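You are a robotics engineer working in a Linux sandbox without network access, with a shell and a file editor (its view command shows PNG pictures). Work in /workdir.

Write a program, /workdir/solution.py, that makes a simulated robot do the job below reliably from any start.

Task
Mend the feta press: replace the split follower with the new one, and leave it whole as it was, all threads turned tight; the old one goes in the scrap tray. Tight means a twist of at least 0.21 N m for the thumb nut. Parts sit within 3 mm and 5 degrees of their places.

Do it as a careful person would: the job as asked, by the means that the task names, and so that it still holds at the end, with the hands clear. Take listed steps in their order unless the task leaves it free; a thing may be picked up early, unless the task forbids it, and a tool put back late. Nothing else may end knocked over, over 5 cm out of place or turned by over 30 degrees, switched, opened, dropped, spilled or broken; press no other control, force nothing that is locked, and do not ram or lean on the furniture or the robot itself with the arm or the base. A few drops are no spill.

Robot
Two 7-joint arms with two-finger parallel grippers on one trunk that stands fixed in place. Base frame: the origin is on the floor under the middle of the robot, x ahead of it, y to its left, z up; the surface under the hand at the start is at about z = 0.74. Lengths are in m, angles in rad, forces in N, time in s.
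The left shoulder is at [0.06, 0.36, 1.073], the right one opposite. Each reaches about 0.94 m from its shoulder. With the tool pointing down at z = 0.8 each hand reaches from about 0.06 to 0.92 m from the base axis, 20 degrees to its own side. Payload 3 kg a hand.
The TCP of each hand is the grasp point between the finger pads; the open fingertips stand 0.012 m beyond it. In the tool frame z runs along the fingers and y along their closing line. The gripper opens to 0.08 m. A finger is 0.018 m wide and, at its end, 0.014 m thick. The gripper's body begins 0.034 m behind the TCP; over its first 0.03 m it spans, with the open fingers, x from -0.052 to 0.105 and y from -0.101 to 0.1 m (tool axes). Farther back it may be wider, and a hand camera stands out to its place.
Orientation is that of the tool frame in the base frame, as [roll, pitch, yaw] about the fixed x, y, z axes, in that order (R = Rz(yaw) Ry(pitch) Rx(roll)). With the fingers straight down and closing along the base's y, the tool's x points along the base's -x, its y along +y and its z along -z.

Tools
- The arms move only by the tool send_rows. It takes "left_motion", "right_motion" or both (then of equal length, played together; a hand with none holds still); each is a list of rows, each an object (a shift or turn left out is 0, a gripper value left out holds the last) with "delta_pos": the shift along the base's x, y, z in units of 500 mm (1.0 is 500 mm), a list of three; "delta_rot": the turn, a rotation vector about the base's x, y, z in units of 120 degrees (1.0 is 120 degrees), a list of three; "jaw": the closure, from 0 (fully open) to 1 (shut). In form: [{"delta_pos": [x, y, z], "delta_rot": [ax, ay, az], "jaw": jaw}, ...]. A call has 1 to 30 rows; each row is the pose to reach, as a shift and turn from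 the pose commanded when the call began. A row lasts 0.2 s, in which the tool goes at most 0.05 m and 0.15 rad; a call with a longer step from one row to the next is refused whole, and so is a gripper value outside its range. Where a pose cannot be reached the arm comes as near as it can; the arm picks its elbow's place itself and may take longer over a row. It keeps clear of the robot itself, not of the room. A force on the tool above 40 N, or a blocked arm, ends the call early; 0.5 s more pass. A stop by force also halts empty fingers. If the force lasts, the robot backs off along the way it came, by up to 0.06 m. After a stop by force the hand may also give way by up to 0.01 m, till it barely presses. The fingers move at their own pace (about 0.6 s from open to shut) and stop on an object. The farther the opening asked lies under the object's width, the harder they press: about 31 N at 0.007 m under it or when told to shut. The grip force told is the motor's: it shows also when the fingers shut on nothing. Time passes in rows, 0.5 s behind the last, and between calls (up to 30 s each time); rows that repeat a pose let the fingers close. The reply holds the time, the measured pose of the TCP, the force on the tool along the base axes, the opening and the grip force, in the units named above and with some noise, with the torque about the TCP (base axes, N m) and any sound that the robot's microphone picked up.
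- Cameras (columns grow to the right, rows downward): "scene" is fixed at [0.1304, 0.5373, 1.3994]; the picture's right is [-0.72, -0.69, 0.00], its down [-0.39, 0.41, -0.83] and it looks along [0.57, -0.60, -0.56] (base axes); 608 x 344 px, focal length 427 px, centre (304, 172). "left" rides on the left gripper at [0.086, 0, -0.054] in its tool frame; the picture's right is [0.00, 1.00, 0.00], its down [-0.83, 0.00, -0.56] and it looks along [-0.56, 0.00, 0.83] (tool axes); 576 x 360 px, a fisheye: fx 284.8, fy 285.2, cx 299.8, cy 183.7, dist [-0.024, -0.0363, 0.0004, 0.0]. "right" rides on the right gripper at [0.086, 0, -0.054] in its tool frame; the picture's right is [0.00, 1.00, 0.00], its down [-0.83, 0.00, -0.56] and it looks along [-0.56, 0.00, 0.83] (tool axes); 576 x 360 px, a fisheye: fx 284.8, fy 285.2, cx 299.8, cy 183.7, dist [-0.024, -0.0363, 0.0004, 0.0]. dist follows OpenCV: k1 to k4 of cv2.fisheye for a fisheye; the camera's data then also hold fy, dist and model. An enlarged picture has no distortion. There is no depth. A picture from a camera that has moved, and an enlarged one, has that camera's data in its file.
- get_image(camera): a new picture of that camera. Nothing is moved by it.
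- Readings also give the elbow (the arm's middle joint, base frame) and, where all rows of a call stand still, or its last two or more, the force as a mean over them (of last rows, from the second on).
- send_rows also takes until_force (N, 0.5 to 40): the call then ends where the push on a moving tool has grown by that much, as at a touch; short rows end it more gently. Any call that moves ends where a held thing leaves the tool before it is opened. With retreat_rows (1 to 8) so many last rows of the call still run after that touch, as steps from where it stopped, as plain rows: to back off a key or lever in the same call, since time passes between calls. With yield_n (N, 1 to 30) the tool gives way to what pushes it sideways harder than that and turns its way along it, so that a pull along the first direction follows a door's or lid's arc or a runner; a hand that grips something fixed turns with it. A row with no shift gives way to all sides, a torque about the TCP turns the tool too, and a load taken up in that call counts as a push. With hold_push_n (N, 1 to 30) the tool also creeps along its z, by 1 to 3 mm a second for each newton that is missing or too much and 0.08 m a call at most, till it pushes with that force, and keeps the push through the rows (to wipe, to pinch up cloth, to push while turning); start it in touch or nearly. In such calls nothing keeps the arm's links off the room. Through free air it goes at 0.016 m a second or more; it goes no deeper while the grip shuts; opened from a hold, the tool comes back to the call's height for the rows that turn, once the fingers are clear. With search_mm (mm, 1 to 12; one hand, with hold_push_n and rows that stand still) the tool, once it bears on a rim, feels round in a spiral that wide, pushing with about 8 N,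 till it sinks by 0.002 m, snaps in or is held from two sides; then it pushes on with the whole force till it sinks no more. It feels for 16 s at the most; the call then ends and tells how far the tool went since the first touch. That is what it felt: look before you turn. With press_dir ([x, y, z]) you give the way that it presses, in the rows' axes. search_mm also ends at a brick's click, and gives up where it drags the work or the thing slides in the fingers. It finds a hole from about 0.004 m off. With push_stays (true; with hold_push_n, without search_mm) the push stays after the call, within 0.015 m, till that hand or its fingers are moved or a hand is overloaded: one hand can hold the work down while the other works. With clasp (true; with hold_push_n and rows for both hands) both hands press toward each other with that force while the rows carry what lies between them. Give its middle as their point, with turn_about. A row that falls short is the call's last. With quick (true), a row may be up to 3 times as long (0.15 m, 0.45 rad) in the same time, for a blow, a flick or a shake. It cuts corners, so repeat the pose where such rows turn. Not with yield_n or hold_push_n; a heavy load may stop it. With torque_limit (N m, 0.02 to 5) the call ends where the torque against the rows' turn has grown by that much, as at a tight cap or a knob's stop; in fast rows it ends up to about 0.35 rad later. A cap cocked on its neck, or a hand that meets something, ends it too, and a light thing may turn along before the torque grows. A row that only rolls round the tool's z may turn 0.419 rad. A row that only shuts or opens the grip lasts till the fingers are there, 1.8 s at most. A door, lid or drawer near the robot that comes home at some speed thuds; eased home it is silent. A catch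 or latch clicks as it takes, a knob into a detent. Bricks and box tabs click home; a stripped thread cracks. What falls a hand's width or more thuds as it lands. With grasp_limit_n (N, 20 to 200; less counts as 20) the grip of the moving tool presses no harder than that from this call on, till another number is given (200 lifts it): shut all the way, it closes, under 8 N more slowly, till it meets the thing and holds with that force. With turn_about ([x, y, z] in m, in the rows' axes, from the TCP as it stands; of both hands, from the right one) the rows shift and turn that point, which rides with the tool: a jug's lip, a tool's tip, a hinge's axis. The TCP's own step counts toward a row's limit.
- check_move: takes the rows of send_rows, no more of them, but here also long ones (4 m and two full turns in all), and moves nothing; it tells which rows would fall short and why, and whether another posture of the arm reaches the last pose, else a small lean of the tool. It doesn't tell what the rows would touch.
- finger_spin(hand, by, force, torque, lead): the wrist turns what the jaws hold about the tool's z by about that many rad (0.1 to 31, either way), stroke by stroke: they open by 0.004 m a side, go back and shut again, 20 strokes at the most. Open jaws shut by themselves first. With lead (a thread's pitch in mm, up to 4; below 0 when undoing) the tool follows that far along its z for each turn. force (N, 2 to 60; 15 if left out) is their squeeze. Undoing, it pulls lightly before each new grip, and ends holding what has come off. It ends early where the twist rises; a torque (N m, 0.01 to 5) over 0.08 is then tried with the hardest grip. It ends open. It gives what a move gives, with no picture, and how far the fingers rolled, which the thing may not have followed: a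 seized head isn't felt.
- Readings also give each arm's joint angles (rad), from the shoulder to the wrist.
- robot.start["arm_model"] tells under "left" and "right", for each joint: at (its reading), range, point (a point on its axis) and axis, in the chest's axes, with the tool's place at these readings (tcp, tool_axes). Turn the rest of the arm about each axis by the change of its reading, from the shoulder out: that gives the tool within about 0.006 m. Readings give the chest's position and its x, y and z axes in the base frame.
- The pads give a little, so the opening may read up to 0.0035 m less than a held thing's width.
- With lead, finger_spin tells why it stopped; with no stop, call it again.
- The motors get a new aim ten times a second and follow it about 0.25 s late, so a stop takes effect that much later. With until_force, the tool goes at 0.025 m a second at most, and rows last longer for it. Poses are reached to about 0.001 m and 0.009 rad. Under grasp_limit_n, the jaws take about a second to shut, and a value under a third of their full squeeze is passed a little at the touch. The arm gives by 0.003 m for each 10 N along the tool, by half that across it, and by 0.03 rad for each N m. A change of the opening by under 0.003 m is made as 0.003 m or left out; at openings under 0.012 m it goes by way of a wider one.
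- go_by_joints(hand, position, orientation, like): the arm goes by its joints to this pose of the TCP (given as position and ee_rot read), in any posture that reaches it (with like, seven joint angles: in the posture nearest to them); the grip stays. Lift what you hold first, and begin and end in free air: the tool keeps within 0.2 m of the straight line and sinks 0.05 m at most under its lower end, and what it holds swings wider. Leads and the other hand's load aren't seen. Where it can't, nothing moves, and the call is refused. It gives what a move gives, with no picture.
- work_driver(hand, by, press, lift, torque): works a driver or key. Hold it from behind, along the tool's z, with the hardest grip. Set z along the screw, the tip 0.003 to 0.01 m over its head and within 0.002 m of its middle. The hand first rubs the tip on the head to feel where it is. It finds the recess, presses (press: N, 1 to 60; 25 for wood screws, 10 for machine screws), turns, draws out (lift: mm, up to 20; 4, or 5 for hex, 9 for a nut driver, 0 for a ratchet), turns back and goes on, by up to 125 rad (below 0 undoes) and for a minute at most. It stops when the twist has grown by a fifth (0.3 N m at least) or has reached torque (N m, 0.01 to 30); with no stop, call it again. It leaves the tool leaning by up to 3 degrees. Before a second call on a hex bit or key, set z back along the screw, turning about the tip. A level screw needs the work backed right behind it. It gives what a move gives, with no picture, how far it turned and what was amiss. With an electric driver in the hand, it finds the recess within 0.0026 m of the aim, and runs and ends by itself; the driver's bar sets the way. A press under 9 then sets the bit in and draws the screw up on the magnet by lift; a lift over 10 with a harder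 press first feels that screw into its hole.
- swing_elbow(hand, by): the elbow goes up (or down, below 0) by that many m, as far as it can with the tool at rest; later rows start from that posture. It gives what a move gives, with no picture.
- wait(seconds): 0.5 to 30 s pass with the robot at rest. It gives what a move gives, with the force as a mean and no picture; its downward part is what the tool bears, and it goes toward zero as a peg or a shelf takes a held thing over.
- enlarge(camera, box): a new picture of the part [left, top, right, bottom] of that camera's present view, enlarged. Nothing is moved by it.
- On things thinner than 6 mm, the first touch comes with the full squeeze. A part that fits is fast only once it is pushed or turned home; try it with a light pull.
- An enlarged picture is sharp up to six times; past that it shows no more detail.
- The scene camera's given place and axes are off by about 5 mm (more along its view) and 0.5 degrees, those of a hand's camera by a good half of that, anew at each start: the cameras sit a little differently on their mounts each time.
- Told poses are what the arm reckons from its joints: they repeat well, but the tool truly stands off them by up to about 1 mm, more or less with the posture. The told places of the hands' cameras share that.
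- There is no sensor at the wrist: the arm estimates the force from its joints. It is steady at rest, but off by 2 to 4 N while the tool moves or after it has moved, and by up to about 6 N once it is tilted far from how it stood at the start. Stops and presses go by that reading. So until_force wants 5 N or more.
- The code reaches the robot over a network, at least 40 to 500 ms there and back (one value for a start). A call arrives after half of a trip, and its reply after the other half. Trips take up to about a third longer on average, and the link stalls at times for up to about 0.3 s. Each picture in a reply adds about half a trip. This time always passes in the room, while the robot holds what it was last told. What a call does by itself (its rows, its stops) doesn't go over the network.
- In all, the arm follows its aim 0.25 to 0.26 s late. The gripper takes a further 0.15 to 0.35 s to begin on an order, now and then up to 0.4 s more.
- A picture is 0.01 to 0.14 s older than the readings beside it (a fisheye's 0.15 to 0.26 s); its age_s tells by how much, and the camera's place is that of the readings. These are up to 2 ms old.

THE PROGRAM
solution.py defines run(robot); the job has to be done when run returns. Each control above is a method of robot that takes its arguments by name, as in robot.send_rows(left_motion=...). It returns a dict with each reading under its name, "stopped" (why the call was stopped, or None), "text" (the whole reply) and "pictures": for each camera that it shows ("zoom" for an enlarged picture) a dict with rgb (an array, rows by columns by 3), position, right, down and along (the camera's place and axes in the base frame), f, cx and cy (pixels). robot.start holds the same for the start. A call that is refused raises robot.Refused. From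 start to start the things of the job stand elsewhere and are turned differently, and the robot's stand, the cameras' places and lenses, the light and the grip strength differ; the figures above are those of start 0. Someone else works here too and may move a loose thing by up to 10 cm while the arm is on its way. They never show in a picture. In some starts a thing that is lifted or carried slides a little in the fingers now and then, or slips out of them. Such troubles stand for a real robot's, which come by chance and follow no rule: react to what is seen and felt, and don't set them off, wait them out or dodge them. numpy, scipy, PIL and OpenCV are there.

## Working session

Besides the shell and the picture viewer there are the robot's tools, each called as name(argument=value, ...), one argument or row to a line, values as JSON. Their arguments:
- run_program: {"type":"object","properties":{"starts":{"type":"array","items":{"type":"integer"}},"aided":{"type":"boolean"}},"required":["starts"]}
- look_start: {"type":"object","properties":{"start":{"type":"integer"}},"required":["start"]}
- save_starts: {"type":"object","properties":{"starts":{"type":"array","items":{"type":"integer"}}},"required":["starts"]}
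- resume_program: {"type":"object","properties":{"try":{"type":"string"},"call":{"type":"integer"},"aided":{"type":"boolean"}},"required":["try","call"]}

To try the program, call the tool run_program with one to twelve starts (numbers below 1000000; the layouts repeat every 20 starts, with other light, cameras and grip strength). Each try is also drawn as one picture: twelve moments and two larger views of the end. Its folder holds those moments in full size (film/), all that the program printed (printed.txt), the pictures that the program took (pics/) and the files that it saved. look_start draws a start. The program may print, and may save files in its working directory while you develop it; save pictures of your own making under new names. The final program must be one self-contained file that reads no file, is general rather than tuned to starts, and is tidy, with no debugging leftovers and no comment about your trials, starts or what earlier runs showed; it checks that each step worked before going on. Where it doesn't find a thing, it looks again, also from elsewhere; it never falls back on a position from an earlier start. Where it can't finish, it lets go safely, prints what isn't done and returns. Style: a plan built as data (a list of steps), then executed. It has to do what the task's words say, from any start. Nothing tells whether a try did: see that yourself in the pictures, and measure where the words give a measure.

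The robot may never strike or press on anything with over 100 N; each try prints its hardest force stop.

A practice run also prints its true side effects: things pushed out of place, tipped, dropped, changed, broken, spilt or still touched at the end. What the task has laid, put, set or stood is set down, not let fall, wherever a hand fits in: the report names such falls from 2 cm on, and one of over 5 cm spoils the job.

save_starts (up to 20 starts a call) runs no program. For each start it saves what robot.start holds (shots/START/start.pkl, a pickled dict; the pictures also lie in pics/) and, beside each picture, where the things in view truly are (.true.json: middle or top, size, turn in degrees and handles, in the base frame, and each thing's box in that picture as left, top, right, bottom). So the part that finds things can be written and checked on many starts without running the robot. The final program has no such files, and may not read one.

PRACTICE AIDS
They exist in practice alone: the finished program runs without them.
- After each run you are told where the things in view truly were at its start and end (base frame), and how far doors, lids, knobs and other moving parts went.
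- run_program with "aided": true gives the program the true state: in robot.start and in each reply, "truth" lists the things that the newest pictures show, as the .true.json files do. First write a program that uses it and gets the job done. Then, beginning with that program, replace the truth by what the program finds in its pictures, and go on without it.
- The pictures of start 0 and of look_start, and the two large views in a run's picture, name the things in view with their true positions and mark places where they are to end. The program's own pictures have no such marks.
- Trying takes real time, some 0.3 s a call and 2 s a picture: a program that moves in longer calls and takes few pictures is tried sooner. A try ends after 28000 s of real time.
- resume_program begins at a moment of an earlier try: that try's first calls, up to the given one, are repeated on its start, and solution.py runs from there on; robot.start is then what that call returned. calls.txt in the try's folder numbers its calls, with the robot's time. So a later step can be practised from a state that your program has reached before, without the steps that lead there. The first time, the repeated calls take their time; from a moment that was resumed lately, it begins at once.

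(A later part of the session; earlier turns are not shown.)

```bash
cd /workdir && cat fake.py sub.py t20.py t23.py; ls runs/019_start131 | head -30; ls
```

```text
"kinematic stand-in to catch logic errors"
import sys,pickle,numpy as np,time
import clean as S
from clean import *
st=pickle.load(open('shots/0/start.pkl','rb'))
_sd=Job.set_down; View.warmth=lambda *a:0.0
def trial(bx,by,px,py,yaw,slip=None,hoopoff=0.0):
    base=Pose(np.array([px,py,.749]),turn(yaw))
    W={'board':Pose(np.array([bx,by,.74])),'press':base,'scrap tray':Pose(np.array([bx+.04,by+.26,.749]))}
    sc=Scene(); sc.board.pose=W['board']; sc.base.pose=base; sc.tray.pose=W['scrap tray']
    for t in [sc.hoop,*sc.studs.values(),*sc.parts.values()]: W[t.name]=base*Pose(t.seat)
    W['new follower']=Pose(np.array([bx,by-.2,.749]))
    slip=list(slip or [])
    class R:
        Refused=type('R',(Exception,),{}); start=st; t=0; calls=0; pics=0
        tool={h:Pose(np.array(st[h+'_position']),Rotation.from_euler('xyz',st[h+'_ee_rot']).as_matrix()) for h in SIDES}
        j7={'left':.27,'right':.3}; w={'left':.08,'right':.08}; held={'left':None,'right':None}; tz=0; fz=0
        def rep(s,stop=None):
            o={'stopped':stop,'time':s.t}
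            for h in SIDES: o.update({h+'_position':s.tool[h].p.copy(),h+'_ee_rot':Rotation.from_matrix(s.tool[h].R).as_euler('xyz'),h+'_grip_width':s.w[h],h+'_joint angles':[0]*6+[s.j7[h]],h+'_wrist_torque':[0,0,s.tz],h+'_force':[0,0,s.fz]})
            return o
        def wait(s,seconds): s.t+=seconds; return s.rep()
        def send_rows(s,until_force=None,torque_limit=None,grasp_limit_n=None,**kw):
            (k,rows),=kw.items(); h=k[:-7]; T0=s.tool[h]; assert 1<=len(rows)<=30,len(rows); s.t+=.8; s.calls+=1
            for r in rows:
                s.t+=.2
                if 'jaw' in r:
                    n=s.held[h]
                    if n and W[n].tilt>.1:
                        t=sc.parts[n]; a=W[n].R[:,2]; tip=0 if W[n].tilt<.74 else np.pi/2 if W[n].tilt<1.97 else np.pi
                        print('  let go at tilt %.0f -> %.0f'%(np.degrees(W[n].tilt),np.degrees(tip)))
                        W[n]=t.kind.resting(at_height(W[n].p,sc.floor(W[n].p,t)),turn(np.arctan2(a[1],a[0]))@spin([0,tip,0]))
                    s.t+=.5; s.w[h]=.08*(1-r['jaw']); s.held[h]=None; s.tz=0
                    if r['jaw']==1:
                        for n,t in sc.parts.items():
                            if np.linalg.norm(W[n](t.kind.grip*UP)-s.tool[h].p)<(.004 if W[n].tilt<.1 and s.tool[h].tilt>3 else .016): s.held[h]=n; s.g=s.tool[h].inverse()*W[n]; s.w[h]=t.kind.height if abs(s.g.R[1,2])>.7 else t.kind.width
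                T=Pose(T0.p+np.array(r.get('delta_pos',[0,0,0]))*.5,spin(np.array(r.get('delta_rot',[0,0,0]))*np.radians(120))@T0.R)
                d=rotvec(T.R@s.tool[h].R.T); dp=T.p-s.tool[h].p
                assert np.linalg.norm(dp)<=.05 and np.linalg.norm(d)<=(.419 if np.hypot(*dp[:2])<1e-4 else .15),(dp,d)
                assert gap(T.p,[.06,.36*SIDES[h]])<.79,(h,T.p)
                assert T(hand_points(s.w[h]))[:,2].min()>.7365,('table',T(hand_points(s.w[h]))[:,2].min())
                n=s.held[h]
                if n:
                    P=T*s.g; t=sc.parts[n]; seat=(base*Pose(t.seat)).p; s.fz=0
                    if t.kind is NUT and gap(P.p,seat)<.003 and abs(d[2])>.02 and P.p[2]<seat[2]+.012:
                        z=W[n].p[2]+d[2]*PITCH/2/np.pi; W[n]=Pose(at_height(seat,np.clip(z,seat[2],seat[2]+.007))); s.g=T.inverse()*W[n]
                        if z<seat[2]:
                            s.tz=.5; s.w[h]+=.0005
                            if torque_limit: return s.rep('torque')
                    elif t.kind is NUT and gap(P.p,seat)<.003 and W[n].p[2]<seat[2]+.00699: s.fz=-10*(P.p[2]>W[n].p[2]+.002)
                    else:
                        fl=seat[2]+.007*(t.kind is NUT) if gap(P.p,seat)<.003 else sc.floor(P.p,t) if P.p[2]<.8 else 0
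                        low=P.p[2]-t.kind.shape.depth(P.R)
                        if low<fl-.0015 and dp[2]<0: s.tool[h]=T.shifted((fl-low)*UP); W[n]=s.tool[h]*s.g; return s.rep('force')
                        W[n]=P
                        if t.kind is FOLLOWER and P.p[2]<.8 and .0011<gap(P.p,W['hoop'].p)<.01:
                            e=at_height(P.p-W['hoop'].p,0); W['hoop']=W['hoop'].shifted(e*(1-.0011/np.linalg.norm(e))); print('hoop dragged',np.round((W['hoop'].p-base.p)*1000,1),end='')
                        if slip and slip[0][0]==n and P.p[2]>.93 and np.hypot(*dp[:2])>.01:
                            _,off,a,tip=slip.pop(0); p=base([*off,0]); W[n]=t.kind.resting(at_height(p,sc.floor(p,t)),turn(a)@spin([0,tip,0])); s.held[h]=None; s.w[h]=0; s.tool[h]=T; return s.rep('left')
                s.j7[h]+=d[2]*SIDES[h]; assert -3.6<s.j7[h]<2.05,s.j7
                s.tool[h]=T
            return s.rep()
    rob=R()
    def measure(s,arm,thing,guesses,*a,**k):
        rob.t+=.5; rob.pics+=1; s.screens(arm,thing)
        cam=arm.tool*arm.camera
        return (View({**arm.lens,'position':cam.p,**dict(zip(('right','down','along'),cam.R.T))},arm.mount),Fit(W[thing.name],.9,.9)) if min(np.linalg.norm(W[thing.name].p-g.p) for g in guesses)<.02 else None
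    W['hoop']=W['hoop'].shifted(np.array([hoopoff,0,0]))
    def seek(s,arm,thing,*a,**k): s.put(thing,W[thing.name]); return True
    Scene.measure=measure; Scene.seek=seek
    _rel=Job.release
    def sd2(s,arm,place):
        print(arm.hand[0],arm.held.name[:9],np.round(place.p[:2],2).tolist(),'y%.1f l%.1f>y%.1f'%(arm.yaw,np.pi-arm.aim.tilt,s.best_yaw(arm,place)),end='; '); _sd(s,arm,place)
    Job.set_down=sd2; t0=time.time()
    run(rob); print('t',round(rob.t),'calls',rob.calls,'pics',rob.pics,'cpu %.0f'%(time.time()-t0),[float(np.round(np.linalg.norm(W[n].p-(base*Pose(t.seat)).p)*1000,1)) for n,t in sc.parts.items()])
if __name__=='__main__':
    trial(.648,-.005,.638,-.045,-.17,None,.0009); trial(.571,.09,.6,.16,.2,[('left nut',(-.1,.15),1,np.pi),('right spacer',(-.15,-.1),.3,np.pi/2)])
    trial(.584,-.148,.575,-.124,.3,[('left nut',(-.05,.075),1,0),('right nut',(-.085,0),0,0),('crossbar',(-.2,0),1,0),('new follower',(-.15,-.2),2,np.pi/2)])
    trial(.677,-.02,.69,.03,-.4,[('left nut',(0.0,.13),1,np.pi),('right nut',(.09,-.06),2,np.pi/2)]); trial(.59,.069,.55,.136,-.4)
def sub(f,a,b):
    f='/workdir/src/'+f; s=open(f).read(); assert s.count(a)==1,(f,s.count(a),a); open(f,'w').write(s.replace(a,b))
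import pickle,glob,sys,time,numpy as np
from clean import *
class A: pass
def load(f):
    d=pickle.load(open(f,'rb')); sc=Scene()
    al={t.name:t for t in [sc.board,sc.base,sc.tray,sc.hoop,*sc.studs.values(),*sc.parts.values()]}
    for n,(p,R,s) in d['things'].items(): al[n].pose=Pose(p,R); al[n].seated=s
    a=A(); a.held=None; a.opening=d['opening']; a.tool=Pose(*d['tool']); v=View(d['pic'],d['mount']); a.look=lambda:v
    th=al[d['thing']]; th.astray=True; th.seated=False
    return d,sc,a,v,th
if __name__=='__main__':
  for s,first,cnt in [(103,86,5),(104,84,4),(105,97,3),(106,92,4),(107,94,4),(108,119,4),(109,98,5)]:
    if str(s) not in sys.argv[1:]: continue
    for f in [f for f in sorted(glob.glob(f'runs/016_start{s}/*seek*.pkl')) if int(f.split('/')[-1][:3])>=first][:cnt]:
        d,sc,a,v,th=load(f); sc.identify=lambda *x:False; t0=time.time(); F=[]
        cb=sc.could_be
        def cb2(t,v,fit):
            r=cb(t,v,fit)
            if r: F.append(fit)
            return r
        sc.could_be=cb2
        T=[t for t in d['truth'] if t['name']==d['thing']]; c=np.array(T[0]['centre']) if T else np.zeros(3)
        sc.seek(a,th,d['centre'],0.18,th.pose.yaw); mid=lambda f:f.pose(th.kind.height/2*UP)
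        good=[f for f in F if np.linalg.norm(mid(f)-c)<.012]; bad=[f for f in F if np.linalg.norm(mid(f)-c)>=.012]
        sh=lambda f:'%.2f/%.2f w%.2f d%s t%.0f'%(f.support,f.all_round,v.warmth(th.kind.shape,f.pose),np.round((mid(f)-c)*1000).astype(int),np.degrees(f.pose.tilt))
        print(s,f.split('/')[-1][:3],'off %.2f'%np.abs(c-d['centre'])[:2].max(),'true t',T[0]['tilt'] if T else '','GOOD',sh(good[0]) if good else '-','BAD',len(bad),sh(bad[0]) if bad else '-','cpu %.0f'%(time.time()-t0),flush=True)
import pickle,glob,sys,time,json,numpy as np
from clean import *
from t20 import load
class R: start=pickle.load(open('shots/0/start.pkl','rb'))
for f,h in [('runs/017_start113/107_l_seek_crossbar.pkl','left'),('runs/017_start119/087_r_seek_crossbar.pkl','right'),('runs/017_start119/120_r_seek_crossbar.pkl','right')]:
    d,sc,a,v,th=load(f); j=Job(R); j.scene=sc; arm=j.arms[h]
    print(f,np.round(th.pose.p,3),np.degrees(th.pose.tilt),np.round(sc.base.pose.p,3))
    for k in range(4):
        t0=time.time(); at=j.best_grip(arm,th); tool=j.grip_pose(th,*at); print('  ',np.round(at,3),'room %.1f'%(1000*j.room(th,tool)),'%.1fs'%(time.time()-t0)); j.blocked_grips.append(tool)
# tilted bar
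D='runs/017_start110/'
d,sc,a,v,th=load([f for f in sorted(glob.glob(D+'*.pkl')) if int(f.split('/')[-1][:3])>128][0])
import re
from PIL import Image
L=open(D+'log.txt').read().split('\n')
bar=sc.parts['crossbar']; bar.seated=True
sc.parts['split follower'].pose=sc.hoop.pose
for n in ('left spacer','right spacer','left nut','right nut'): sc.parts[n].seated=False; sc.parts[n].pose=Pose(np.array([.4,.3,.74]))
for call,tp,yaw in [(405,[594.7,-74.7,877.2],1.68),(412,[594.6,-74.9,877.2],1.68),(428,[594.3,-75.1,877.9],1.68),(451,[594.6,-75.2,878.0],1.68),(706,[595.8,-75.4,912.6],1.66),(710,[595.3,-74.2,963.2],0)]:
    cp=Pose(np.array(tp)/1000,down(yaw))([.086,0,-.054]); fs=sorted(glob.glob(D+'pics/*_zoom.json'),key=lambda f:np.linalg.norm(json.load(open(f))['position']-cp)); print(fs[0][-14:],np.round((json.load(open(fs[0]))['position']-cp)*1000,1),end=' ')
    pic=json.load(open(fs[0])); pic['rgb']=np.array(Image.open(fs[0][:-4]+'png').convert('RGB'))
    a.tool=Pose(np.array(tp)/1000,down(yaw)); a.opening=.052; a.camera=Pose(np.array([.086,0,-.054]))
    v=View(pic,np.array([-0.7, 1.7, 8.5, 0.9, 0.2, -0.5])/1000); a.look_closely=lambda *x:v
    bar.pose=Pose(np.array([.5946,-.074,.8599]),turn(np.radians(6)))
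    print(call,sc.gauge(a,bar),np.round(bar.pose.p*1000,1),'%.1f'%np.degrees(bar.pose.tilt))
001_l_seek_board.jpg
001_l_seek_board.pkl
002_l_board.jpg
003_l_seek_press.jpg
003_l_seek_press.pkl
004_l_press.jpg
005_l_seek_scrap_tray.jpg
005_l_seek_scrap_tray.pkl
006_l_scrap_tray.jpg
007_r_seek_new_follower.jpg
007_r_seek_new_follower.pkl
008_r_new_follower.jpg
009_r_right_nut.jpg
010_r_right_nut.jpg
011_r_right_nut.jpg
012_r_right_nut.jpg
013_r_right_nut.jpg
014_r_right_nut.jpg
015_r_right_nut.jpg
016_r_right_nut.jpg
017_r_press.jpg
018_l_left_nut.jpg
019_l_left_nut.jpg
020_l_left_nut.jpg
021_l_left_nut.jpg
022_l_left_nut.jpg
023_l_left_nut.jpg
024_l_left_nut.jpg
025_l_press.jpg
026_l_left_nut.jpg
aided1.py
aided2.py
build.sh
chaos.py
chaos_fixed.py
clean.py
dev.py
e1.py
e2.py
e3.py
e4.py
e5.py
exp1.py
f1.py
fake.py
head1.py
lib.py
m.py
mont.py
mounts.pkl
o1.txt
o2.txt
off.py
p30.py
p31.py
p32.py
p40.py
pics
pl.sh
runs
shots
solution.py
src
src_v1
src_v2
src_v3
src_v4
src_v5
src_v6
start0
sub.py
t1.py
t10.py
t11.py
t12.py
t13.py
t14.py
t15.py
t16.py
t17.py
t18.py
t19.py
t2.py
t20.py
t21.py
t22.py
t23.py
t24.py
t25.py
t26.py
t27.py
t28.py
t3.py
t4.py
t5.py
t6.py
t7.py
t8.py
t8b.py
t9.py
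tab.py
v
vis.py
```

```bash
cd /workdir && awk '$1>350 && $1<660' runs/019_start131/log.txt | cut -c1-190 | head -150
```

```text
 350.4   #218 r n2  [579.5, -120.2, 956.1] y2.63 e [-0.7, -0.0, -0.9] F [0.4, 0.1, -0.3] Tz 0.03 w30.8 j7 -1.94 
 351.9   #219 r n4  [543.4, -151.4, 956.6] y2.08 e [-0.2, -0.1, -0.4] F [0.0, -0.1, -0.4] Tz 0.04 w30.8 j7 -1.56 
 351.9 DROP right nut [543.4, -151.4, 956.6]
 351.9    HEARD ['heard: thud']
 353.2   #220 r n0 o39 [543.5, -151.4, 956.1] y2.08 e [-0.1, -0.1, -0.9] F [-0.2, 0.3, 1.1] Tz 0.04 w38.8 j7 -1.55 
 355.9 TROUBLE Trouble('the right nut has slipped from the right hand') 
 355.9 STEP recover
 358.8   #224 r n2 o43 [543.6, -151.5, 956.3] y2.08 e [0.0, -0.2, -0.7] F [-0.1, 0.2, 1.2] Tz 0.05 w42.7 j7 -1.55 
 362.7   #225 r n16  [577.5, -119.6, 962.3] y0.00 e [-0.1, 0.3, -0.7] F [0.1, -1.2, 1.1] Tz 0.08 w42.7 j7 0.58 
 362.7  GAUGE 058_r_right_nut FAIL 0.18/0.09 w0.07 [563.2, -127.1, 905.2] d [-14.4, -7.1, 3.2] yaw -12.5 tilt 0.4  TRUE d[-10.8, 43.9, 156.2] tilt 180
 365.2   #227 r n4 o80 [483.1, -150.8, 1014.6] y0.00 e [0.3, -0.1, -0.4] F [0.8, -0.2, 0.6] Tz -0.03 w79.4 j7 0.34 
 365.2  GAUGE 060_r_right_nut OK 0.82/0.74 w0.25 [573.2, -170.7, 764.8] d [4.5, 0.4, 15.8] yaw 180.0 tilt 179.2  TRUE d[-0.9, 0.2, -0.2] tilt 180
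 365.2  SEEK 059_r_seek_right_nut True [573.2, -170.7, 764.8] cpu 8.8
 376.1   #230 r n4  [542.9, -170.7, 962.3] y0.00 e [-0.2, 0.1, -0.7] F [1.2, -0.8, 0.7] Tz 0.03 w79.4 j7 0.42 
 376.1  GAUGE 061_r_right_nut OK 0.82/0.72 w0.28 [573.8, -170.5, 764.9] d [0.7, 0.3, 15.9] yaw -180.0 tilt 179.3  TRUE d[-0.3, 0.5, -0.1] tilt 180
 385.2   #232 r n22 o0 [563.0, -170.0, 956.7] y2.13 e [0.1, 0.1, -0.2] F [-0.8, -0.8, 1.4] Tz 0.11 w0.0 j7 -0.48 
 387.6   #233 r n8  [568.7, -169.5, 954.3] y3.00 e [-0.5, 0.4, -0.7] F [0.3, -1.6, 2.2] Tz 0.23 w0.0 j7 -0.75 
 392.6   #234 r n22  [569.3, -169.7, 846.7] y3.00 e [0.1, 0.2, 0.4] F [-1.0, -1.0, 2.5] Tz 0.24 w0.0 j7 -0.57 
 396.0   #235 r n13  [568.3, -169.8, 786.4] y3.00 e [-0.9, 0.1, -0.7] F [-1.1, -1.1, 3.5] Tz 0.24 w0.0 j7 -0.51 
 398.0   #236 r n10  [569.2, -170.0, 779.1] y3.00 e [0.0, 0.0, 0.0] F [-2.1, -0.8, 3.3] Tz 0.16 w0.0 j7 -0.51 STOP stopped in row 6 (right hand): the force on the tool changed by as much as 
 399.1   #237 r n2  [569.2, -170.0, 779.0] y3.00 e [0.0, 0.0, 1.4] F [-2.1, -0.9, 5.4] Tz 0.13 w0.0 j7 -0.50 
 402.2   #238 r n12  [539.2, -170.0, 777.4] y3.00 e [0.0, 0.0, -0.2] F [-0.6, -1.2, 1.0] Tz 0.18 w0.0 j7 -0.46 
 403.9   #239 r n5  [538.7, -169.6, 807.4] y3.00 e [-0.5, 0.4, -0.2] F [-1.4, -0.2, 2.1] Tz 0.05 w0.0 j7 -0.48 
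 405.6   #240 r n5  [538.7, -169.8, 955.2] y3.00 e [-0.5, 0.2, 0.2] F [-1.0, -0.6, 2.1] Tz 0.18 w0.0 j7 -0.71 
 411.5   #241 r n22 o80 [519.6, -169.7, 1000.5] y0.42 e [-0.3, 0.7, -0.0] F [-0.8, -0.9, 0.6] Tz 0.05 w79.4 j7 0.32 
 413.8   #242 r n8  [513.5, -170.7, 1014.8] y0.00 e [-0.3, -0.2, -0.2] F [-0.2, -1.2, 0.7] Tz 0.01 w79.4 j7 0.32 
 413.8  GAUGE 063_r_right_nut OK 0.82/0.74 w0.27 [570.6, -170.7, 764.9] d [3.6, 0.9, 15.9] yaw -180.0 tilt 179.2  TRUE d[-0.5, 0.3, -0.1] tilt 180
 413.8  SEEK 062_r_seek_right_nut True [570.6, -170.7, 764.9] cpu 9.2
 425.0   #245 r n3  [540.5, -170.4, 962.5] y0.00 e [-0.0, 0.3, -0.5] F [0.6, -0.1, 0.8] Tz 0.06 w79.4 j7 0.41 
 425.0  GAUGE 064_r_right_nut OK 0.81/0.71 w0.28 [570.9, -170.5, 765.0] d [0.4, 0.2, 16.0] yaw -180.0 tilt 179.6  TRUE d[-0.2, 0.5, 0.0] tilt 180
 435.2   #247 r n22 o0 [559.7, -170.1, 956.8] y2.13 e [-0.4, -0.0, -0.1] F [-0.5, -1.6, 1.7] Tz 0.18 w0.0 j7 -0.48 
 437.5   #248 r n8  [566.5, -169.9, 955.2] y3.00 e [0.1, -0.0, 0.2] F [-0.3, -1.7, 2.1] Tz 0.21 w0.0 j7 -0.75 
 442.6   #249 r n22  [566.2, -169.8, 846.6] y3.00 e [-0.2, 0.1, 0.1] F [-0.8, -0.9, 2.9] Tz 0.28 w0.0 j7 -0.57 
 446.0   #250 r n13  [566.6, -169.5, 786.9] y3.00 e [0.2, 0.4, -0.4] F [-0.9, -0.7, 2.4] Tz 0.19 w0.0 j7 -0.51 
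 448.2   #251 r n10  [566.2, -170.1, 779.2] y3.00 e [0.0, 0.0, 0.0] F [-0.7, -0.6, 3.7] Tz 0.16 w0.0 j7 -0.51 STOP stopped in row 7 (right hand): the force on the tool changed by as much as 
 449.3   #252 r n2  [566.2, -170.1, 778.9] y3.00 e [0.0, 0.0, 1.2] F [-1.1, -1.1, 7.7] Tz 0.16 w0.0 j7 -0.51 
 452.4   #253 r n12  [536.0, -169.7, 777.0] y3.00 e [-0.2, 0.4, -0.7] F [-0.6, -1.1, 2.1] Tz 0.2 w0.0 j7 -0.46 
 454.2   #254 r n5  [536.7, -169.8, 806.6] y3.00 e [0.5, 0.3, -1.1] F [-0.5, -1.3, 2.7] Tz 0.08 w0.0 j7 -0.48 
 455.9   #255 r n5  [535.9, -169.8, 955.1] y3.00 e [-0.3, 0.3, 0.1] F [-0.4, -1.4, 2.6] Tz 0.12 w0.0 j7 -0.70 
 462.0   #256 r n22 o80 [517.3, -170.1, 999.5] y0.42 e [0.3, 0.3, -1.0] F [-1.0, -0.4, 0.8] Tz 0.18 w79.8 j7 0.33 
 464.3   #257 r n8  [511.2, -170.7, 1014.4] y0.00 e [0.3, -0.2, -0.6] F [0.1, -0.2, 1.3] Tz -0.01 w79.8 j7 0.32 
 464.3  GAUGE 066_r_right_nut OK 0.83/0.74 w0.28 [557.1, -170.2, 764.9] d [3.4, 1.0, 15.9] yaw -180.0 tilt 179.4  TRUE d[-0.9, 0.8, -0.1] tilt 180
 464.3  SEEK 065_r_seek_right_nut True [557.1, -170.2, 764.9] cpu 9.0
 475.3   #260 r n3  [526.9, -170.4, 962.4] y0.00 e [-0.2, -0.2, -0.6] F [0.6, -0.8, 0.7] Tz 0.05 w79.8 j7 0.40 
 475.3  GAUGE 067_r_right_nut OK 0.83/0.72 w0.28 [557.1, -170.1, 764.9] d [0.1, 0.1, 15.9] yaw 180.0 tilt 179.6  TRUE d[-0.9, 0.9, -0.1] tilt 180
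 481.3   #262 r n10 o51 [556.7, -169.8, 954.6] y1.00 e [-0.3, 0.3, -0.4] F [-0.4, -1.3, 1.3] Tz 0.17 w50.8 j7 -0.78 
 486.4   #263 r n22  [557.0, -169.9, 844.8] y1.00 e [-0.0, 0.2, -1.0] F [0.0, -1.5, 1.4] Tz 0.09 w50.8 j7 -0.58 
 488.8   #264 r n9  [557.4, -169.3, 814.0] y1.00 e [0.0, 0.0, 0.0] F [0.4, -0.6, 1.6] Tz -0.01 w50.8 j7 -0.54 STOP stopped in row 9 (right hand): the force on the tool changed by as much as 
 489.9   #265 r n2  [557.9, -169.4, 844.1] y1.00 e [0.5, -0.1, 0.1] F [0.0, -1.0, 0.2] Tz -0.03 w50.8 j7 -0.58 
 493.4   #266 r n4  [556.9, -169.3, 955.8] y1.00 e [-0.5, 0.0, 0.8] F [0.3, -0.5, 0.0] Tz 0.01 w50.8 j7 -0.78 
 499.0   #267 r n22 o0 [552.9, -169.6, 955.2] y2.86 e [0.1, -0.1, 0.2] F [-1.0, -0.3, 1.4] Tz 0.07 w0.0 j7 -0.70 
 500.2   #268 r n2  [552.2, -169.2, 956.1] y3.00 e [-0.4, 0.3, 1.1] F [-1.7, -0.1, 1.1] Tz 0.06 w0.0 j7 -0.73 
 505.3   #269 r n22  [552.8, -169.5, 846.9] y3.00 e [0.2, -0.0, 0.6] F [-0.9, -1.0, 3.0] Tz 0.19 w0.0 j7 -0.53 
 508.5   #270 r n13  [553.0, -169.6, 787.5] y3.00 e [0.4, -0.1, 0.4] F [-1.1, -0.7, 1.4] Tz 0.13 w0.0 j7 -0.47 
 510.7   #271 r n10  [552.3, -169.4, 779.0] y2.99 e [0.0, 0.0, 0.0] F [-0.9, -1.2, 2.7] Tz 0.13 w0.0 j7 -0.46 STOP stopped in row 7 (right hand): the force on the tool changed by as much as 
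 511.8   #272 r n2  [552.3, -169.4, 778.7] y2.99 e [0.0, 0.0, 1.2] F [-1.5, -1.8, 6.9] Tz 0.13 w0.0 j7 -0.46 
 514.9   #273 r n12  [523.1, -169.4, 777.3] y2.99 e [0.8, 0.0, -0.2] F [-0.6, -0.6, 1.9] Tz 0.13 w0.0 j7 -0.41 
 516.6   #274 r n5  [522.9, -169.8, 806.8] y2.99 e [0.6, -0.4, -0.7] F [-0.8, -1.9, 2.9] Tz 0.22 w0.0 j7 -0.44 
 518.3   #275 r n5  [522.8, -169.8, 954.7] y2.99 e [0.5, -0.4, -0.3] F [-0.3, 0.3, 2.0] Tz -0.02 w0.0 j7 -0.68 
 524.2   #276 r n22 o80 [503.9, -169.6, 1000.1] y0.42 e [0.7, 0.4, -0.4] F [-0.4, -1.6, 0.5] Tz 0.07 w79.8 j7 0.32 
 526.5   #277 r n8  [497.7, -171.1, 1015.4] y0.00 e [0.6, -1.0, 0.4] F [0.6, -0.2, 0.7] Tz -0.03 w79.8 j7 0.32 
 526.5  GAUGE 069_r_right_nut OK 0.82/0.70 w0.28 [552.7, -170.7, 764.9] d [3.4, 0.8, 15.9] yaw -180.0 tilt 179.5  TRUE d[-1.4, 0.3, -0.1] tilt 180
 526.5  SEEK 068_r_seek_right_nut True [552.7, -170.7, 764.9] cpu 9.8
 538.2   #280 r n3  [522.6, -170.7, 962.4] y0.00 e [-0.0, -0.0, -0.6] F [0.2, -0.8, 0.8] Tz -0.06 w79.8 j7 0.39 
 538.2  GAUGE 070_r_right_nut OK 0.82/0.73 w0.28 [553.1, -170.5, 764.9] d [0.5, 0.1, 15.9] yaw -180.0 tilt 179.5  TRUE d[-1.0, 0.5, -0.1] tilt 180
 547.1   #282 r n22 o0 [543.1, -170.2, 956.7] y2.13 e [0.8, -0.1, -0.2] F [-1.0, -1.3, 0.4] Tz 0.17 w0.0 j7 -0.44 
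 549.4   #283 r n8  [549.0, -170.2, 954.5] y3.00 e [0.5, -0.3, -0.5] F [-1.8, -2.2, 2.0] Tz 0.28 w0.0 j7 -0.72 
 554.5   #284 r n22  [549.1, -170.3, 846.5] y3.00 e [0.6, -0.4, 0.1] F [-2.0, -0.7, 1.7] Tz 0.09 w0.0 j7 -0.55 
 557.9   #285 r n13  [549.3, -169.9, 786.7] y3.00 e [0.8, -0.0, -0.5] F [-1.9, -2.2, 1.4] Tz 0.38 w0.0 j7 -0.49 
 560.0   #286 r n10  [548.8, -169.5, 778.9] y3.00 e [0.0, 0.0, 0.0] F [-0.9, -2.3, 3.5] Tz 0.35 w0.0 j7 -0.48 STOP stopped in row 7 (right hand): the force on the tool changed by as much as 
 561.1   #287 r n2  [548.7, -169.5, 778.6] y3.00 e [-0.1, 0.0, 1.2] F [-1.5, -2.7, 7.6] Tz 0.34 w0.0 j7 -0.48 
 564.2   #288 r n12  [518.6, -169.9, 776.7] y3.00 e [-0.2, -0.4, -0.7] F [-0.6, -0.8, 0.8] Tz 0.15 w0.0 j7 -0.43 
 566.0   #289 r n5  [518.7, -169.9, 807.3] y3.00 e [-0.1, -0.4, -0.1] F [-0.6, -1.6, 1.8] Tz 0.16 w0.0 j7 -0.46 
 567.7   #290 r n5  [518.9, -170.7, 955.3] y3.00 e [0.1, -1.2, 0.3] F [0.3, -1.5, 1.8] Tz 0.21 w0.0 j7 -0.69 
 573.6   #291 r n22 o80 [499.6, -170.8, 1000.2] y0.42 e [0.3, -0.5, -0.3] F [-0.6, -1.6, 0.5] Tz 0.08 w79.8 j7 0.33 
 575.9   #292 r n8  [493.8, -172.0, 1015.1] y0.00 e [0.7, -1.5, 0.1] F [1.1, -1.4, 1.0] Tz 0.05 w79.8 j7 0.31 
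 575.9  GAUGE 072_r_right_nut OK 0.82/0.72 w0.28 [539.5, -171.1, 765.0] d [3.1, 0.9, 16.0] yaw 180.0 tilt 179.2  TRUE d[-0.6, 0.9, -0.0] tilt 180
 575.9  SEEK 071_r_seek_right_nut True [539.5, -171.1, 765.0] cpu 11.8
 589.5   #295 r n3  [510.0, -171.5, 962.7] y0.00 e [0.6, -0.4, -0.3] F [0.8, -0.9, 0.1] Tz 0.14 w79.8 j7 0.38 
 589.5  GAUGE 073_r_right_nut OK 0.80/0.71 w0.28 [539.7, -170.9, 765.0] d [0.3, 0.2, 16.0] yaw -180.0 tilt 179.2  TRUE d[-0.4, 1.1, -0.0] tilt 180
 596.1   #297 r n11 o51 [539.5, -172.0, 954.2] y1.20 e [-0.0, -1.2, -0.8] F [-0.1, -0.3, -0.1] Tz 0.09 w50.8 j7 -1.05 
 601.2   #298 r n22  [539.6, -171.4, 845.2] y1.20 e [0.1, -0.6, -0.6] F [0.6, -0.7, 1.0] Tz -0.03 w50.8 j7 -0.90 
 603.7   #299 r n9  [541.3, -171.9, 812.2] y1.20 e [0.0, 0.0, 0.0] F [1.1, -0.8, 0.7] Tz 0.06 w50.8 j7 -0.87 STOP stopped in row 9 (right hand): the force on the tool changed by as much as w
 604.8   #300 r n2  [541.6, -171.7, 841.9] y1.20 e [0.3, 0.2, -0.3] F [0.8, -0.2, 0.5] Tz -0.03 w50.8 j7 -0.90 
 604.8 TROUBLE Trouble('the fingers did not get round the right nut') 
 604.8 STEP recover
 607.7   #302 r n4 o51 [540.7, -171.4, 954.9] y1.20 e [-0.6, 0.5, -0.1] F [0.6, -1.1, -0.4] Tz 0.08 w50.8 j7 -1.05 
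 610.8   #303 r n12  [577.3, -119.5, 963.0] y0.00 e [-0.3, 0.4, -0.0] F [0.3, -0.8, -0.6] Tz 0.04 w50.8 j7 0.53 
 610.8  GAUGE 074_r_right_nut FAIL 0.17/0.09 w0.04 [565.1, -131.9, 903.6] d [-12.6, -12.0, 1.6] yaw -12.4 tilt 0.8  TRUE d[25.0, 40.1, 154.6] tilt 180
 613.5   #305 r n5 o80 [479.6, -170.3, 1015.1] y0.00 e [-0.1, 0.6, 0.1] F [0.6, -1.0, 0.3] Tz -0.03 w79.8 j7 0.32 
 613.5  GAUGE 076_r_right_nut OK 0.83/0.75 w0.28 [539.3, -171.2, 765.0] d [3.8, 1.0, 16.0] yaw -180.0 tilt 179.5  TRUE d[-0.7, 0.8, -0.0] tilt 180
 613.5  SEEK 075_r_seek_right_nut True [539.3, -171.2, 765.0] cpu 10.2
 625.6   #308 r n3  [509.2, -170.9, 962.8] y0.00 e [-0.1, 0.3, -0.2] F [-0.7, -1.1, 1.3] Tz -0.04 w79.8 j7 0.38 
 625.6  GAUGE 077_r_right_nut OK 0.81/0.72 w0.28 [539.7, -171.1, 765.0] d [0.4, 0.1, 16.0] yaw -180.0 tilt 179.3  TRUE d[-0.4, 0.9, -0.0] tilt 180
 635.8   #310 r n22 o0 [527.2, -171.5, 958.4] y2.25 e [0.1, 0.4, 0.9] F [0.5, -1.9, 1.7] Tz 0.23 w0.0 j7 -0.31 
 638.7   #311 r n11  [534.7, -171.7, 955.1] y-2.88 e [-0.5, 0.6, 0.1] F [-0.1, -1.3, 1.3] Tz 0.22 w0.0 j7 -0.25 
 643.8   #312 r n22  [535.6, -172.1, 846.6] y-2.88 e [0.4, 0.2, 0.1] F [-1.5, -0.7, 2.4] Tz 0.09 w0.0 j7 -0.35 
 646.7   #313 r n13  [535.3, -171.5, 797.1] y-2.88 e [0.0, 0.0, 0.0] F [-0.5, -1.0, 2.1] Tz 0.18 w0.0 j7 -0.87 STOP the hand fell short of its aim
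 648.2   #314 r n14  [535.4, -170.9, 792.2] y-2.89 e [0.0, 0.0, 0.0] F [-0.8, -1.6, 1.6] Tz 0.19 w0.0 j7 -0.85 STOP the hand fell short of its aim
 649.9   #315 r n5  [535.3, -171.1, 821.3] y-2.89 e [-0.1, -0.2, -0.9] F [-0.8, -1.0, 1.5] Tz 0.03 w0.0 j7 -0.84 
 651.6   #316 r n5  [535.8, -171.0, 954.6] y-2.89 e [0.4, -0.1, -0.4] F [-0.7, -1.0, 1.7] Tz 0.17 w0.0 j7 -0.83 
 656.5   #317 r n22 o80 [504.7, -170.5, 986.3] y-0.83 e [0.0, 0.0, 0.0] F [0.8, -0.1, 1.8] Tz -0.01 w79.8 j7 -2.29 STOP the hand fell short of its aim
 656.5 TROUBLE Trouble('the right hand was stopped: the hand fell short of its aim') 
 656.5 STEP recover
 659.0   #319 r n2 o80 [504.8, -170.4, 986.4] y-0.83 e [0.1, 0.1, 0.1] F [0.8, 0.0, 1.8] Tz -0.01 w79.8 j7 -2.29 
 659.9   #320 r n3  [503.2, -169.3, 996.2] y-0.83 e [0.0, 0.0, 0.0] F [0.7, 0.8, 1.1] Tz -0.11 w79.8 j7 -2.28 STOP the hand fell short of its aim
```

```bash
cd /workdir && awk '$1>428 && $1<670' runs/019_start132/log.txt | cut -c1-190 | head -90
```

```text
 429.7   #261 l n2  [596.6, 235.0, 958.8] y0.00 e [0.4, -0.1, -0.2] F [2.0, -0.6, 0.0] Tz -0.04 w19.9 j7 0.29 
 430.6   #262 l n1  [581.1, 240.1, 959.7] y0.00 e [-0.1, 0.2, 0.7] F [3.5, -1.7, -1.7] Tz 0.06 w19.9 j7 0.27 
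 430.6 DROP left spacer [581.1, 240.1, 959.7]
 432.0   #263 l n0 o28 [581.2, 239.9, 959.4] y0.00 e [0.0, -0.0, 0.4] F [3.2, -1.4, -1.6] Tz 0.05 w27.9 j7 0.27 
 434.7 TROUBLE Trouble('the left spacer has slipped from the left hand') 
 434.7 STEP recover
 437.9   #267 l n2 o43 [581.1, 239.9, 959.4] y0.00 e [-0.1, -0.0, 0.4] F [3.2, -1.5, -1.6] Tz 0.08 w42.6 j7 0.27 
 439.1   #268 l n2  [598.6, 234.9, 962.8] y0.00 e [0.3, 0.1, -0.2] F [0.6, 0.5, 0.6] Tz 0.04 w42.6 j7 0.29 
 439.1  GAUGE 069_l_left_spacer FAIL 0.18/0.05 w0.03 [594.6, 242.0, 875.0] d [-3.6, 7.2, 0.0] yaw 7.1 tilt 0.2  TRUE d[15.7, 2.0, 0.0] tilt 0
 441.7   #270 l n4 o80 [520.4, 240.1, 1014.7] y0.00 e [-0.2, -0.1, -0.3] F [2.4, 0.4, -0.2] Tz -0.03 w79.6 j7 0.19 
 441.7  GAUGE 071_l_left_spacer OK 0.75/0.34 w-0.00 [655.9, 283.7, 760.0] d [-6.8, 9.3, 11.0] yaw 97.3 tilt 91.0  TRUE d[77.7, 33.7, -125.2] tilt 0
 441.7  SEEK 070_l_seek_left_spacer True [655.9, 283.7, 760.0] cpu 3.7
 447.9   #273 l n5  [627.1, 274.2, 963.0] y0.00 e [0.4, 0.5, -0.0] F [1.8, -0.5, 1.2] Tz 0.07 w79.6 j7 0.22 
 447.9  GAUGE 072_l_left_spacer OK 0.56/0.39 w-0.00 [662.4, 261.7, 760.0] d [5.7, -12.0, 11.0] yaw -85.2 tilt 91.6  TRUE d[82.9, 31.7, -125.3] tilt 0
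 455.0   #275 l n18 o0 [660.8, 268.9, 954.7] y-1.90 e [-0.1, -0.1, -0.3] F [0.4, -1.4, 0.5] Tz 0.02 w0.0 j7 -1.90 
 460.1   #276 l n22  [660.9, 268.7, 847.3] y-1.90 e [-0.0, -0.3, 0.2] F [1.6, -2.4, 2.7] Tz -0.04 w0.0 j7 -1.92 
 463.3   #277 l n12  [660.9, 268.6, 793.3] y-1.90 e [-0.0, -0.4, 0.1] F [0.5, -1.2, 2.2] Tz -0.06 w0.0 j7 -1.93 
 466.1   #278 l n10  [661.5, 268.6, 781.2] y-1.90 e [0.0, 0.0, 0.0] F [-0.2, -0.8, 0.2] Tz -0.07 w0.0 j7 -1.93 STOP stopped in row 10 (left hand): the force on the tool changed by as much as
 467.2   #279 l n2  [661.5, 268.5, 781.1] y-1.90 e [0.0, -0.1, 1.4] F [-1.7, -0.8, 4.5] Tz -0.1 w0.0 j7 -1.93 
 470.4   #280 l n12  [689.0, 257.0, 779.6] y-1.90 e [-0.2, -0.1, -0.1] F [-0.4, -0.4, 1.0] Tz 0.01 w0.0 j7 -1.90 
 472.1   #281 l n5  [689.0, 256.5, 809.2] y-1.90 e [-0.2, -0.6, -0.5] F [1.4, -0.2, -0.5] Tz -0.02 w0.0 j7 -1.89 
 473.8   #282 l n5  [688.6, 257.0, 955.1] y-1.90 e [-0.6, -0.1, 0.1] F [-0.7, -0.5, -1.2] Tz -0.14 w0.0 j7 -1.86 
 479.0   #283 l n18 o80 [602.3, 261.6, 1014.5] y0.00 e [-0.1, -0.1, -0.5] F [1.2, -0.1, -2.3] Tz 0.1 w79.6 j7 0.21 
 479.0  SEEK 073_l_seek_left_spacer False  cpu 4.8
 487.6   #285 l n13 o80 [664.5, 321.7, 1014.7] y-1.60 e [0.3, -0.0, -0.3] F [-0.8, -0.6, -0.7] Tz 0.09 w79.6 j7 -1.42 
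 487.6  GAUGE 075_l_left_spacer FAIL 0.45/0.01 w0.05 [807.0, 168.1, 751.0] d [22.5, 3.7, 11.0] yaw 22.0 tilt 91.0  TRUE d[218.7, -75.7, -134.2] tilt 0
 487.6  GAUGE 076_l_left_spacer FAIL 0.29/0.20 w0.16 [775.2, 167.8, 751.0] d [-9.1, 3.3, 11.0] yaw 155.4 tilt 90.5  TRUE d[205.2, -76.6, -134.1] tilt 0
 487.6  GAUGE 077_l_left_spacer FAIL 0.41/0.25 w0.06 [776.9, 135.4, 751.0] d [-0.7, -0.2, 11.0] yaw -80.0 tilt 89.9  TRUE d[206.6, -109.6, -134.0] tilt 0
 487.6  SEEK 074_l_seek_left_spacer False  cpu 5.0
 498.9   #290 l n19 o80 [625.3, 214.6, 1014.5] y0.90 e [0.2, -0.1, -0.5] F [1.7, -0.7, 0.8] Tz 0.06 w79.6 j7 1.21 
 498.9  GAUGE 079_l_left_spacer OK 0.72/0.09 w0.02 [567.6, 301.2, 764.0] d [-12.0, -4.7, 11.0] yaw -0.5 tilt 89.2  TRUE d[-1.4, 61.0, -120.9] tilt 0
 498.9  GAUGE 080_l_left_spacer OK 0.73/0.10 w0.02 [587.6, 301.2, 764.0] d [8.4, -2.8, 11.0] yaw -0.1 tilt 90.4  TRUE d[-1.4, 61.2, -121.1] tilt 0
 498.9  SEEK 078_l_seek_left_spacer False  cpu 4.3
 509.7   #294 l n22 o80 [700.9, 258.4, 1014.8] y-2.16 e [-0.2, 0.1, -0.2] F [2.9, 0.3, -2.1] Tz -0.01 w79.6 j7 -1.81 
 511.8   #295 l n7  [722.0, 269.8, 1014.7] y-3.00 e [0.2, -0.4, -0.3] F [0.2, -2.4, 0.3] Tz -0.04 w79.6 j7 -2.60 
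 511.8  GAUGE 082_l_left_spacer FAIL 0.40/0.27 w0.05 [763.9, 192.3, 751.0] d [-0.4, -11.1, 11.0] yaw 88.1 tilt 89.7  TRUE d[184.9, -37.7, -133.9] tilt 0
 511.8  GAUGE 083_l_left_spacer FAIL 0.41/0.26 w0.05 [764.0, 192.3, 751.0] d [-0.4, -11.1, 11.0] yaw 90.4 tilt 89.6  TRUE d[184.9, -37.7, -133.9] tilt 0
 511.8  SEEK 081_l_seek_left_spacer False  cpu 4.8
 523.2   #299 l n23 o80 [602.3, 421.8, 1015.0] y0.00 e [-0.1, 0.1, -0.0] F [0.8, -2.5, -0.5] Tz -0.05 w79.6 j7 -0.10 
 523.2  GAUGE 085_l_left_spacer OK 0.67/0.34 w-0.01 [649.7, 438.9, 759.8] d [1.0, 12.6, 10.8] yaw -84.8 tilt 89.6  TRUE d[71.1, 188.9, -125.2] tilt 0
 523.2  SEEK 084_l_seek_left_spacer True [649.7, 438.9, 759.8] cpu 6.0
 531.2   #302 l n3  [620.0, 429.2, 962.8] y0.00 e [-0.1, 0.3, -0.2] F [1.6, -0.3, -1.2] Tz -0.04 w79.6 j7 -0.04 
 531.2  GAUGE 086_l_left_spacer OK 0.71/0.36 w-0.01 [650.5, 418.5, 760.0] d [0.4, -10.4, 11.0] yaw -84.9 tilt 91.6  TRUE d[70.9, 188.5, -125.3] tilt 0
 536.6   #304 l n16 o42 [649.5, 434.2, 954.5] y-1.51 e [-0.0, -0.3, -0.5] F [1.7, -1.6, 0.2] Tz -0.05 w41.6 j7 -1.84 
 541.8   #305 l n22  [649.7, 434.0, 847.9] y-1.51 e [0.2, -0.5, -0.2] F [1.6, -0.7, 0.8] Tz -0.11 w41.6 j7 -1.85 
 544.4   #306 l n9  [649.8, 434.4, 808.8] y-1.51 e [0.3, -0.1, -0.4] F [1.2, -0.6, 0.3] Tz -0.05 w41.6 j7 -1.85 
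 544.4  GAUGE 087_l_left_spacer FAIL 0.19/0.08 w-0.01 [660.1, 430.5, 760.8] d [9.6, 12.0, 0.8] yaw -85.0 tilt 91.0  TRUE d[80.3, 200.5, -124.4] tilt 0
 546.5   #308 l n5  [649.4, 434.6, 954.7] y-1.51 e [-0.1, 0.1, -0.3] F [1.0, -1.2, -0.7] Tz -0.11 w41.6 j7 -1.84 
 551.3   #309 l n16 o80 [590.6, 418.2, 1014.8] y0.00 e [0.1, -0.3, -0.2] F [0.6, -1.5, 0.5] Tz 0.0 w79.6 j7 -0.09 
 551.3  GAUGE 089_l_left_spacer OK 0.55/0.33 w-0.01 [648.9, 438.2, 759.9] d [2.4, 11.8, 10.9] yaw -85.8 tilt 88.8  TRUE d[70.5, 188.2, -124.9] tilt 0
 551.3  SEEK 088_l_seek_left_spacer True [648.9, 438.2, 759.9] cpu 4.6
 558.0   #312 l n3  [619.6, 428.3, 962.6] y0.00 e [0.1, 0.1, -0.4] F [1.4, -0.6, -0.6] Tz -0.06 w79.6 j7 0.01 
 558.0  GAUGE 090_l_left_spacer OK 0.73/0.37 w-0.01 [650.7, 418.3, 760.1] d [1.2, -9.9, 11.1] yaw -84.8 tilt 91.4  TRUE d[71.1, 188.3, -125.1] tilt 0
 563.7   #314 l n16 o42 [649.6, 433.9, 954.2] y-1.51 e [-0.1, -0.4, -0.8] F [1.9, 0.3, -1.4] Tz -0.13 w41.6 j7 -1.72 
 568.9   #315 l n22  [649.5, 434.6, 847.6] y-1.51 e [-0.2, 0.3, -0.5] F [1.7, -0.3, -0.5] Tz -0.15 w41.6 j7 -1.72 
 571.4   #316 l n9  [649.8, 433.4, 808.8] y-1.51 e [0.1, -0.9, -0.4] F [-0.6, -1.9, 1.7] Tz 0.14 w41.6 j7 -1.72 
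 571.4  GAUGE 091_l_left_spacer FAIL 0.19/0.08 w-0.01 [659.8, 431.3, 761.4] d [9.1, 13.0, 1.3] yaw -84.7 tilt 91.2  TRUE d[80.1, 201.2, -123.8] tilt 0
 573.7   #318 l n5  [649.8, 433.3, 954.9] y-1.51 e [0.1, -1.0, -0.1] F [0.1, 0.5, -0.8] Tz -0.06 w41.6 j7 -1.71 
 578.5   #319 l n16 o80 [590.3, 418.2, 1014.6] y0.00 e [-0.4, -0.1, -0.4] F [1.4, -1.1, 0.3] Tz -0.13 w79.6 j7 -0.09 
 578.5  GAUGE 093_l_left_spacer OK 0.64/0.38 w-0.01 [650.2, 418.8, 759.9] d [1.5, -8.6, 10.9] yaw 91.5 tilt 89.1  TRUE d[70.4, 188.8, -124.9] tilt 0
 578.5  SEEK 092_l_seek_left_spacer True [650.2, 418.8, 759.9] cpu 5.4
 585.9   #322 l n3  [619.6, 428.5, 962.7] y0.00 e [0.2, -0.3, -0.3] F [1.8, -0.5, 0.0] Tz 0.01 w79.6 j7 0.06 
 585.9  GAUGE 094_l_left_spacer OK 0.69/0.36 w-0.01 [650.9, 419.0, 760.1] d [1.5, -9.8, 11.1] yaw -84.6 tilt 91.7  TRUE d[71.3, 189.0, -125.2] tilt 0
 591.2   #324 l n15 o42 [650.4, 434.8, 954.8] y-1.51 e [0.5, -0.2, -0.2] F [1.2, -1.4, -0.6] Tz -0.16 w41.6 j7 -1.55 
 596.4   #325 l n22  [649.9, 434.5, 847.9] y-1.51 e [0.0, -0.5, -0.2] F [1.2, -2.0, 0.6] Tz -0.09 w41.6 j7 -1.55 
 599.0   #326 l n9  [650.2, 434.6, 808.7] y-1.51 e [0.3, -0.4, -0.5] F [1.0, 0.0, 0.3] Tz -0.03 w41.6 j7 -1.55 
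 599.0  GAUGE 095_l_left_spacer FAIL 0.21/0.09 w-0.01 [660.3, 430.2, 760.5] d [9.4, 11.2, 0.4] yaw -84.1 tilt 91.4  TRUE d[80.6, 200.2, -124.8] tilt 0
 601.2   #328 l n5  [649.5, 434.2, 954.8] y-1.51 e [-0.4, -0.8, -0.2] F [0.3, -0.4, -0.5] Tz -0.23 w41.6 j7 -1.54 
 605.7   #329 l n15 o80 [590.9, 418.5, 1014.9] y0.00 e [0.0, -0.5, -0.1] F [2.2, -2.3, -0.6] Tz 0.0 w79.6 j7 -0.07 
 605.7  GAUGE 097_l_left_spacer OK 0.58/0.38 w-0.01 [650.1, 418.4, 760.0] d [4.4, -8.4, 11.0] yaw -84.7 tilt 90.5  TRUE d[70.5, 188.4, -125.1] tilt 0
 605.7  SEEK 096_l_seek_left_spacer True [650.1, 418.4, 760.0] cpu 4.1
 611.8   #332 l n3  [619.3, 428.4, 962.6] y0.00 e [-0.2, -0.0, -0.4] F [0.8, -1.0, -1.2] Tz -0.05 w79.6 j7 0.13 
 611.8  GAUGE 098_l_left_spacer OK 0.71/0.36 w-0.01 [650.6, 418.2, 760.1] d [1.1, -10.2, 11.1] yaw -84.6 tilt 91.5  TRUE d[71.0, 188.2, -125.1] tilt 0
 616.9   #334 l n15 o42 [649.8, 433.9, 954.6] y-1.51 e [0.1, -0.3, -0.4] F [1.4, -1.8, -1.1] Tz -0.18 w41.6 j7 -1.40 
 622.1   #335 l n22  [649.8, 433.7, 848.0] y-1.51 e [0.1, -0.5, -0.1] F [1.2, -1.2, 0.8] Tz -0.01 w41.6 j7 -1.42 
 624.6   #336 l n9  [649.7, 433.4, 809.0] y-1.51 e [0.0, -0.8, -0.2] F [1.1, -0.8, 1.4] Tz -0.09 w41.6 j7 -1.42 
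 624.6  GAUGE 099_l_left_spacer FAIL 0.19/0.06 w-0.01 [660.3, 430.6, 760.9] d [9.6, 12.3, 0.8] yaw -84.4 tilt 91.3  TRUE d[80.6, 200.5, -124.3] tilt 0
 626.8   #338 l n5  [649.4, 434.1, 954.6] y-1.51 e [-0.3, -0.1, -0.4] F [0.4, -1.9, 0.8] Tz -0.19 w41.6 j7 -1.40 
 631.1   #339 l n15 o80 [590.3, 417.7, 1014.6] y0.00 e [-0.3, -0.5, -0.4] F [1.0, -1.0, -1.1] Tz -0.03 w79.6 j7 -0.02 
 631.1  GAUGE 101_l_left_spacer OK 0.59/0.38 w-0.01 [650.5, 418.4, 760.0] d [1.6, -8.5, 11.0] yaw -85.4 tilt 90.6  TRUE d[70.8, 188.4, -125.1] tilt 0
 631.1  SEEK 100_l_seek_left_spacer True [650.5, 418.4, 760.0] cpu 3.9
 637.1   #342 l n3  [619.3, 428.4, 962.7] y0.00 e [-0.5, 0.0, -0.3] F [0.0, -1.5, -0.8] Tz 0.04 w79.6 j7 0.17 
 637.1  GAUGE 102_l_left_spacer OK 0.69/0.36 w-0.01 [650.9, 418.8, 760.1] d [1.1, -9.6, 11.1] yaw -84.7 tilt 91.5  TRUE d[71.3, 188.7, -125.2] tilt 0
 642.7   #344 l n16 o42 [650.3, 434.6, 954.5] y-1.51 e [0.4, -0.1, -0.5] F [-0.2, -2.7, 1.1] Tz -0.06 w41.6 j7 -1.34 
 647.9   #345 l n22  [649.7, 434.4, 847.7] y-1.51 e [-0.2, -0.3, -0.4] F [-0.1, -1.4, 0.8] Tz 0.07 w41.6 j7 -1.35 
 650.5   #346 l n9  [649.6, 434.1, 808.8] y-1.51 e [-0.3, -0.6, -0.4] F [0.5, -1.4, -0.4] Tz 0.0 w41.6 j7 -1.35 
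 650.5  GAUGE 103_l_left_spacer FAIL 0.22/0.10 w-0.01 [660.6, 427.2, 759.7] d [9.7, 8.5, -0.3] yaw -84.3 tilt 91.4  TRUE d[80.9, 197.2, -125.5] tilt 0
 652.7   #348 l n5  [649.9, 434.3, 954.6] y-1.51 e [-0.0, -0.4, -0.4] F [1.1, -0.3, 0.7] Tz -0.25 w41.6 j7 -1.33 
 657.4   #349 l n16 o80 [590.7, 418.7, 1014.3] y0.00 e [-0.2, -0.1, -0.7] F [2.2, -0.4, 0.7] Tz -0.06 w79.6 j7 0.06 
 657.4  GAUGE 105_l_left_spacer OK 0.55/0.33 w-0.01 [648.9, 438.4, 760.0] d [2.2, 12.1, 11.0] yaw -84.3 tilt 88.6  TRUE d[70.5, 188.4, -124.8] tilt 0
```

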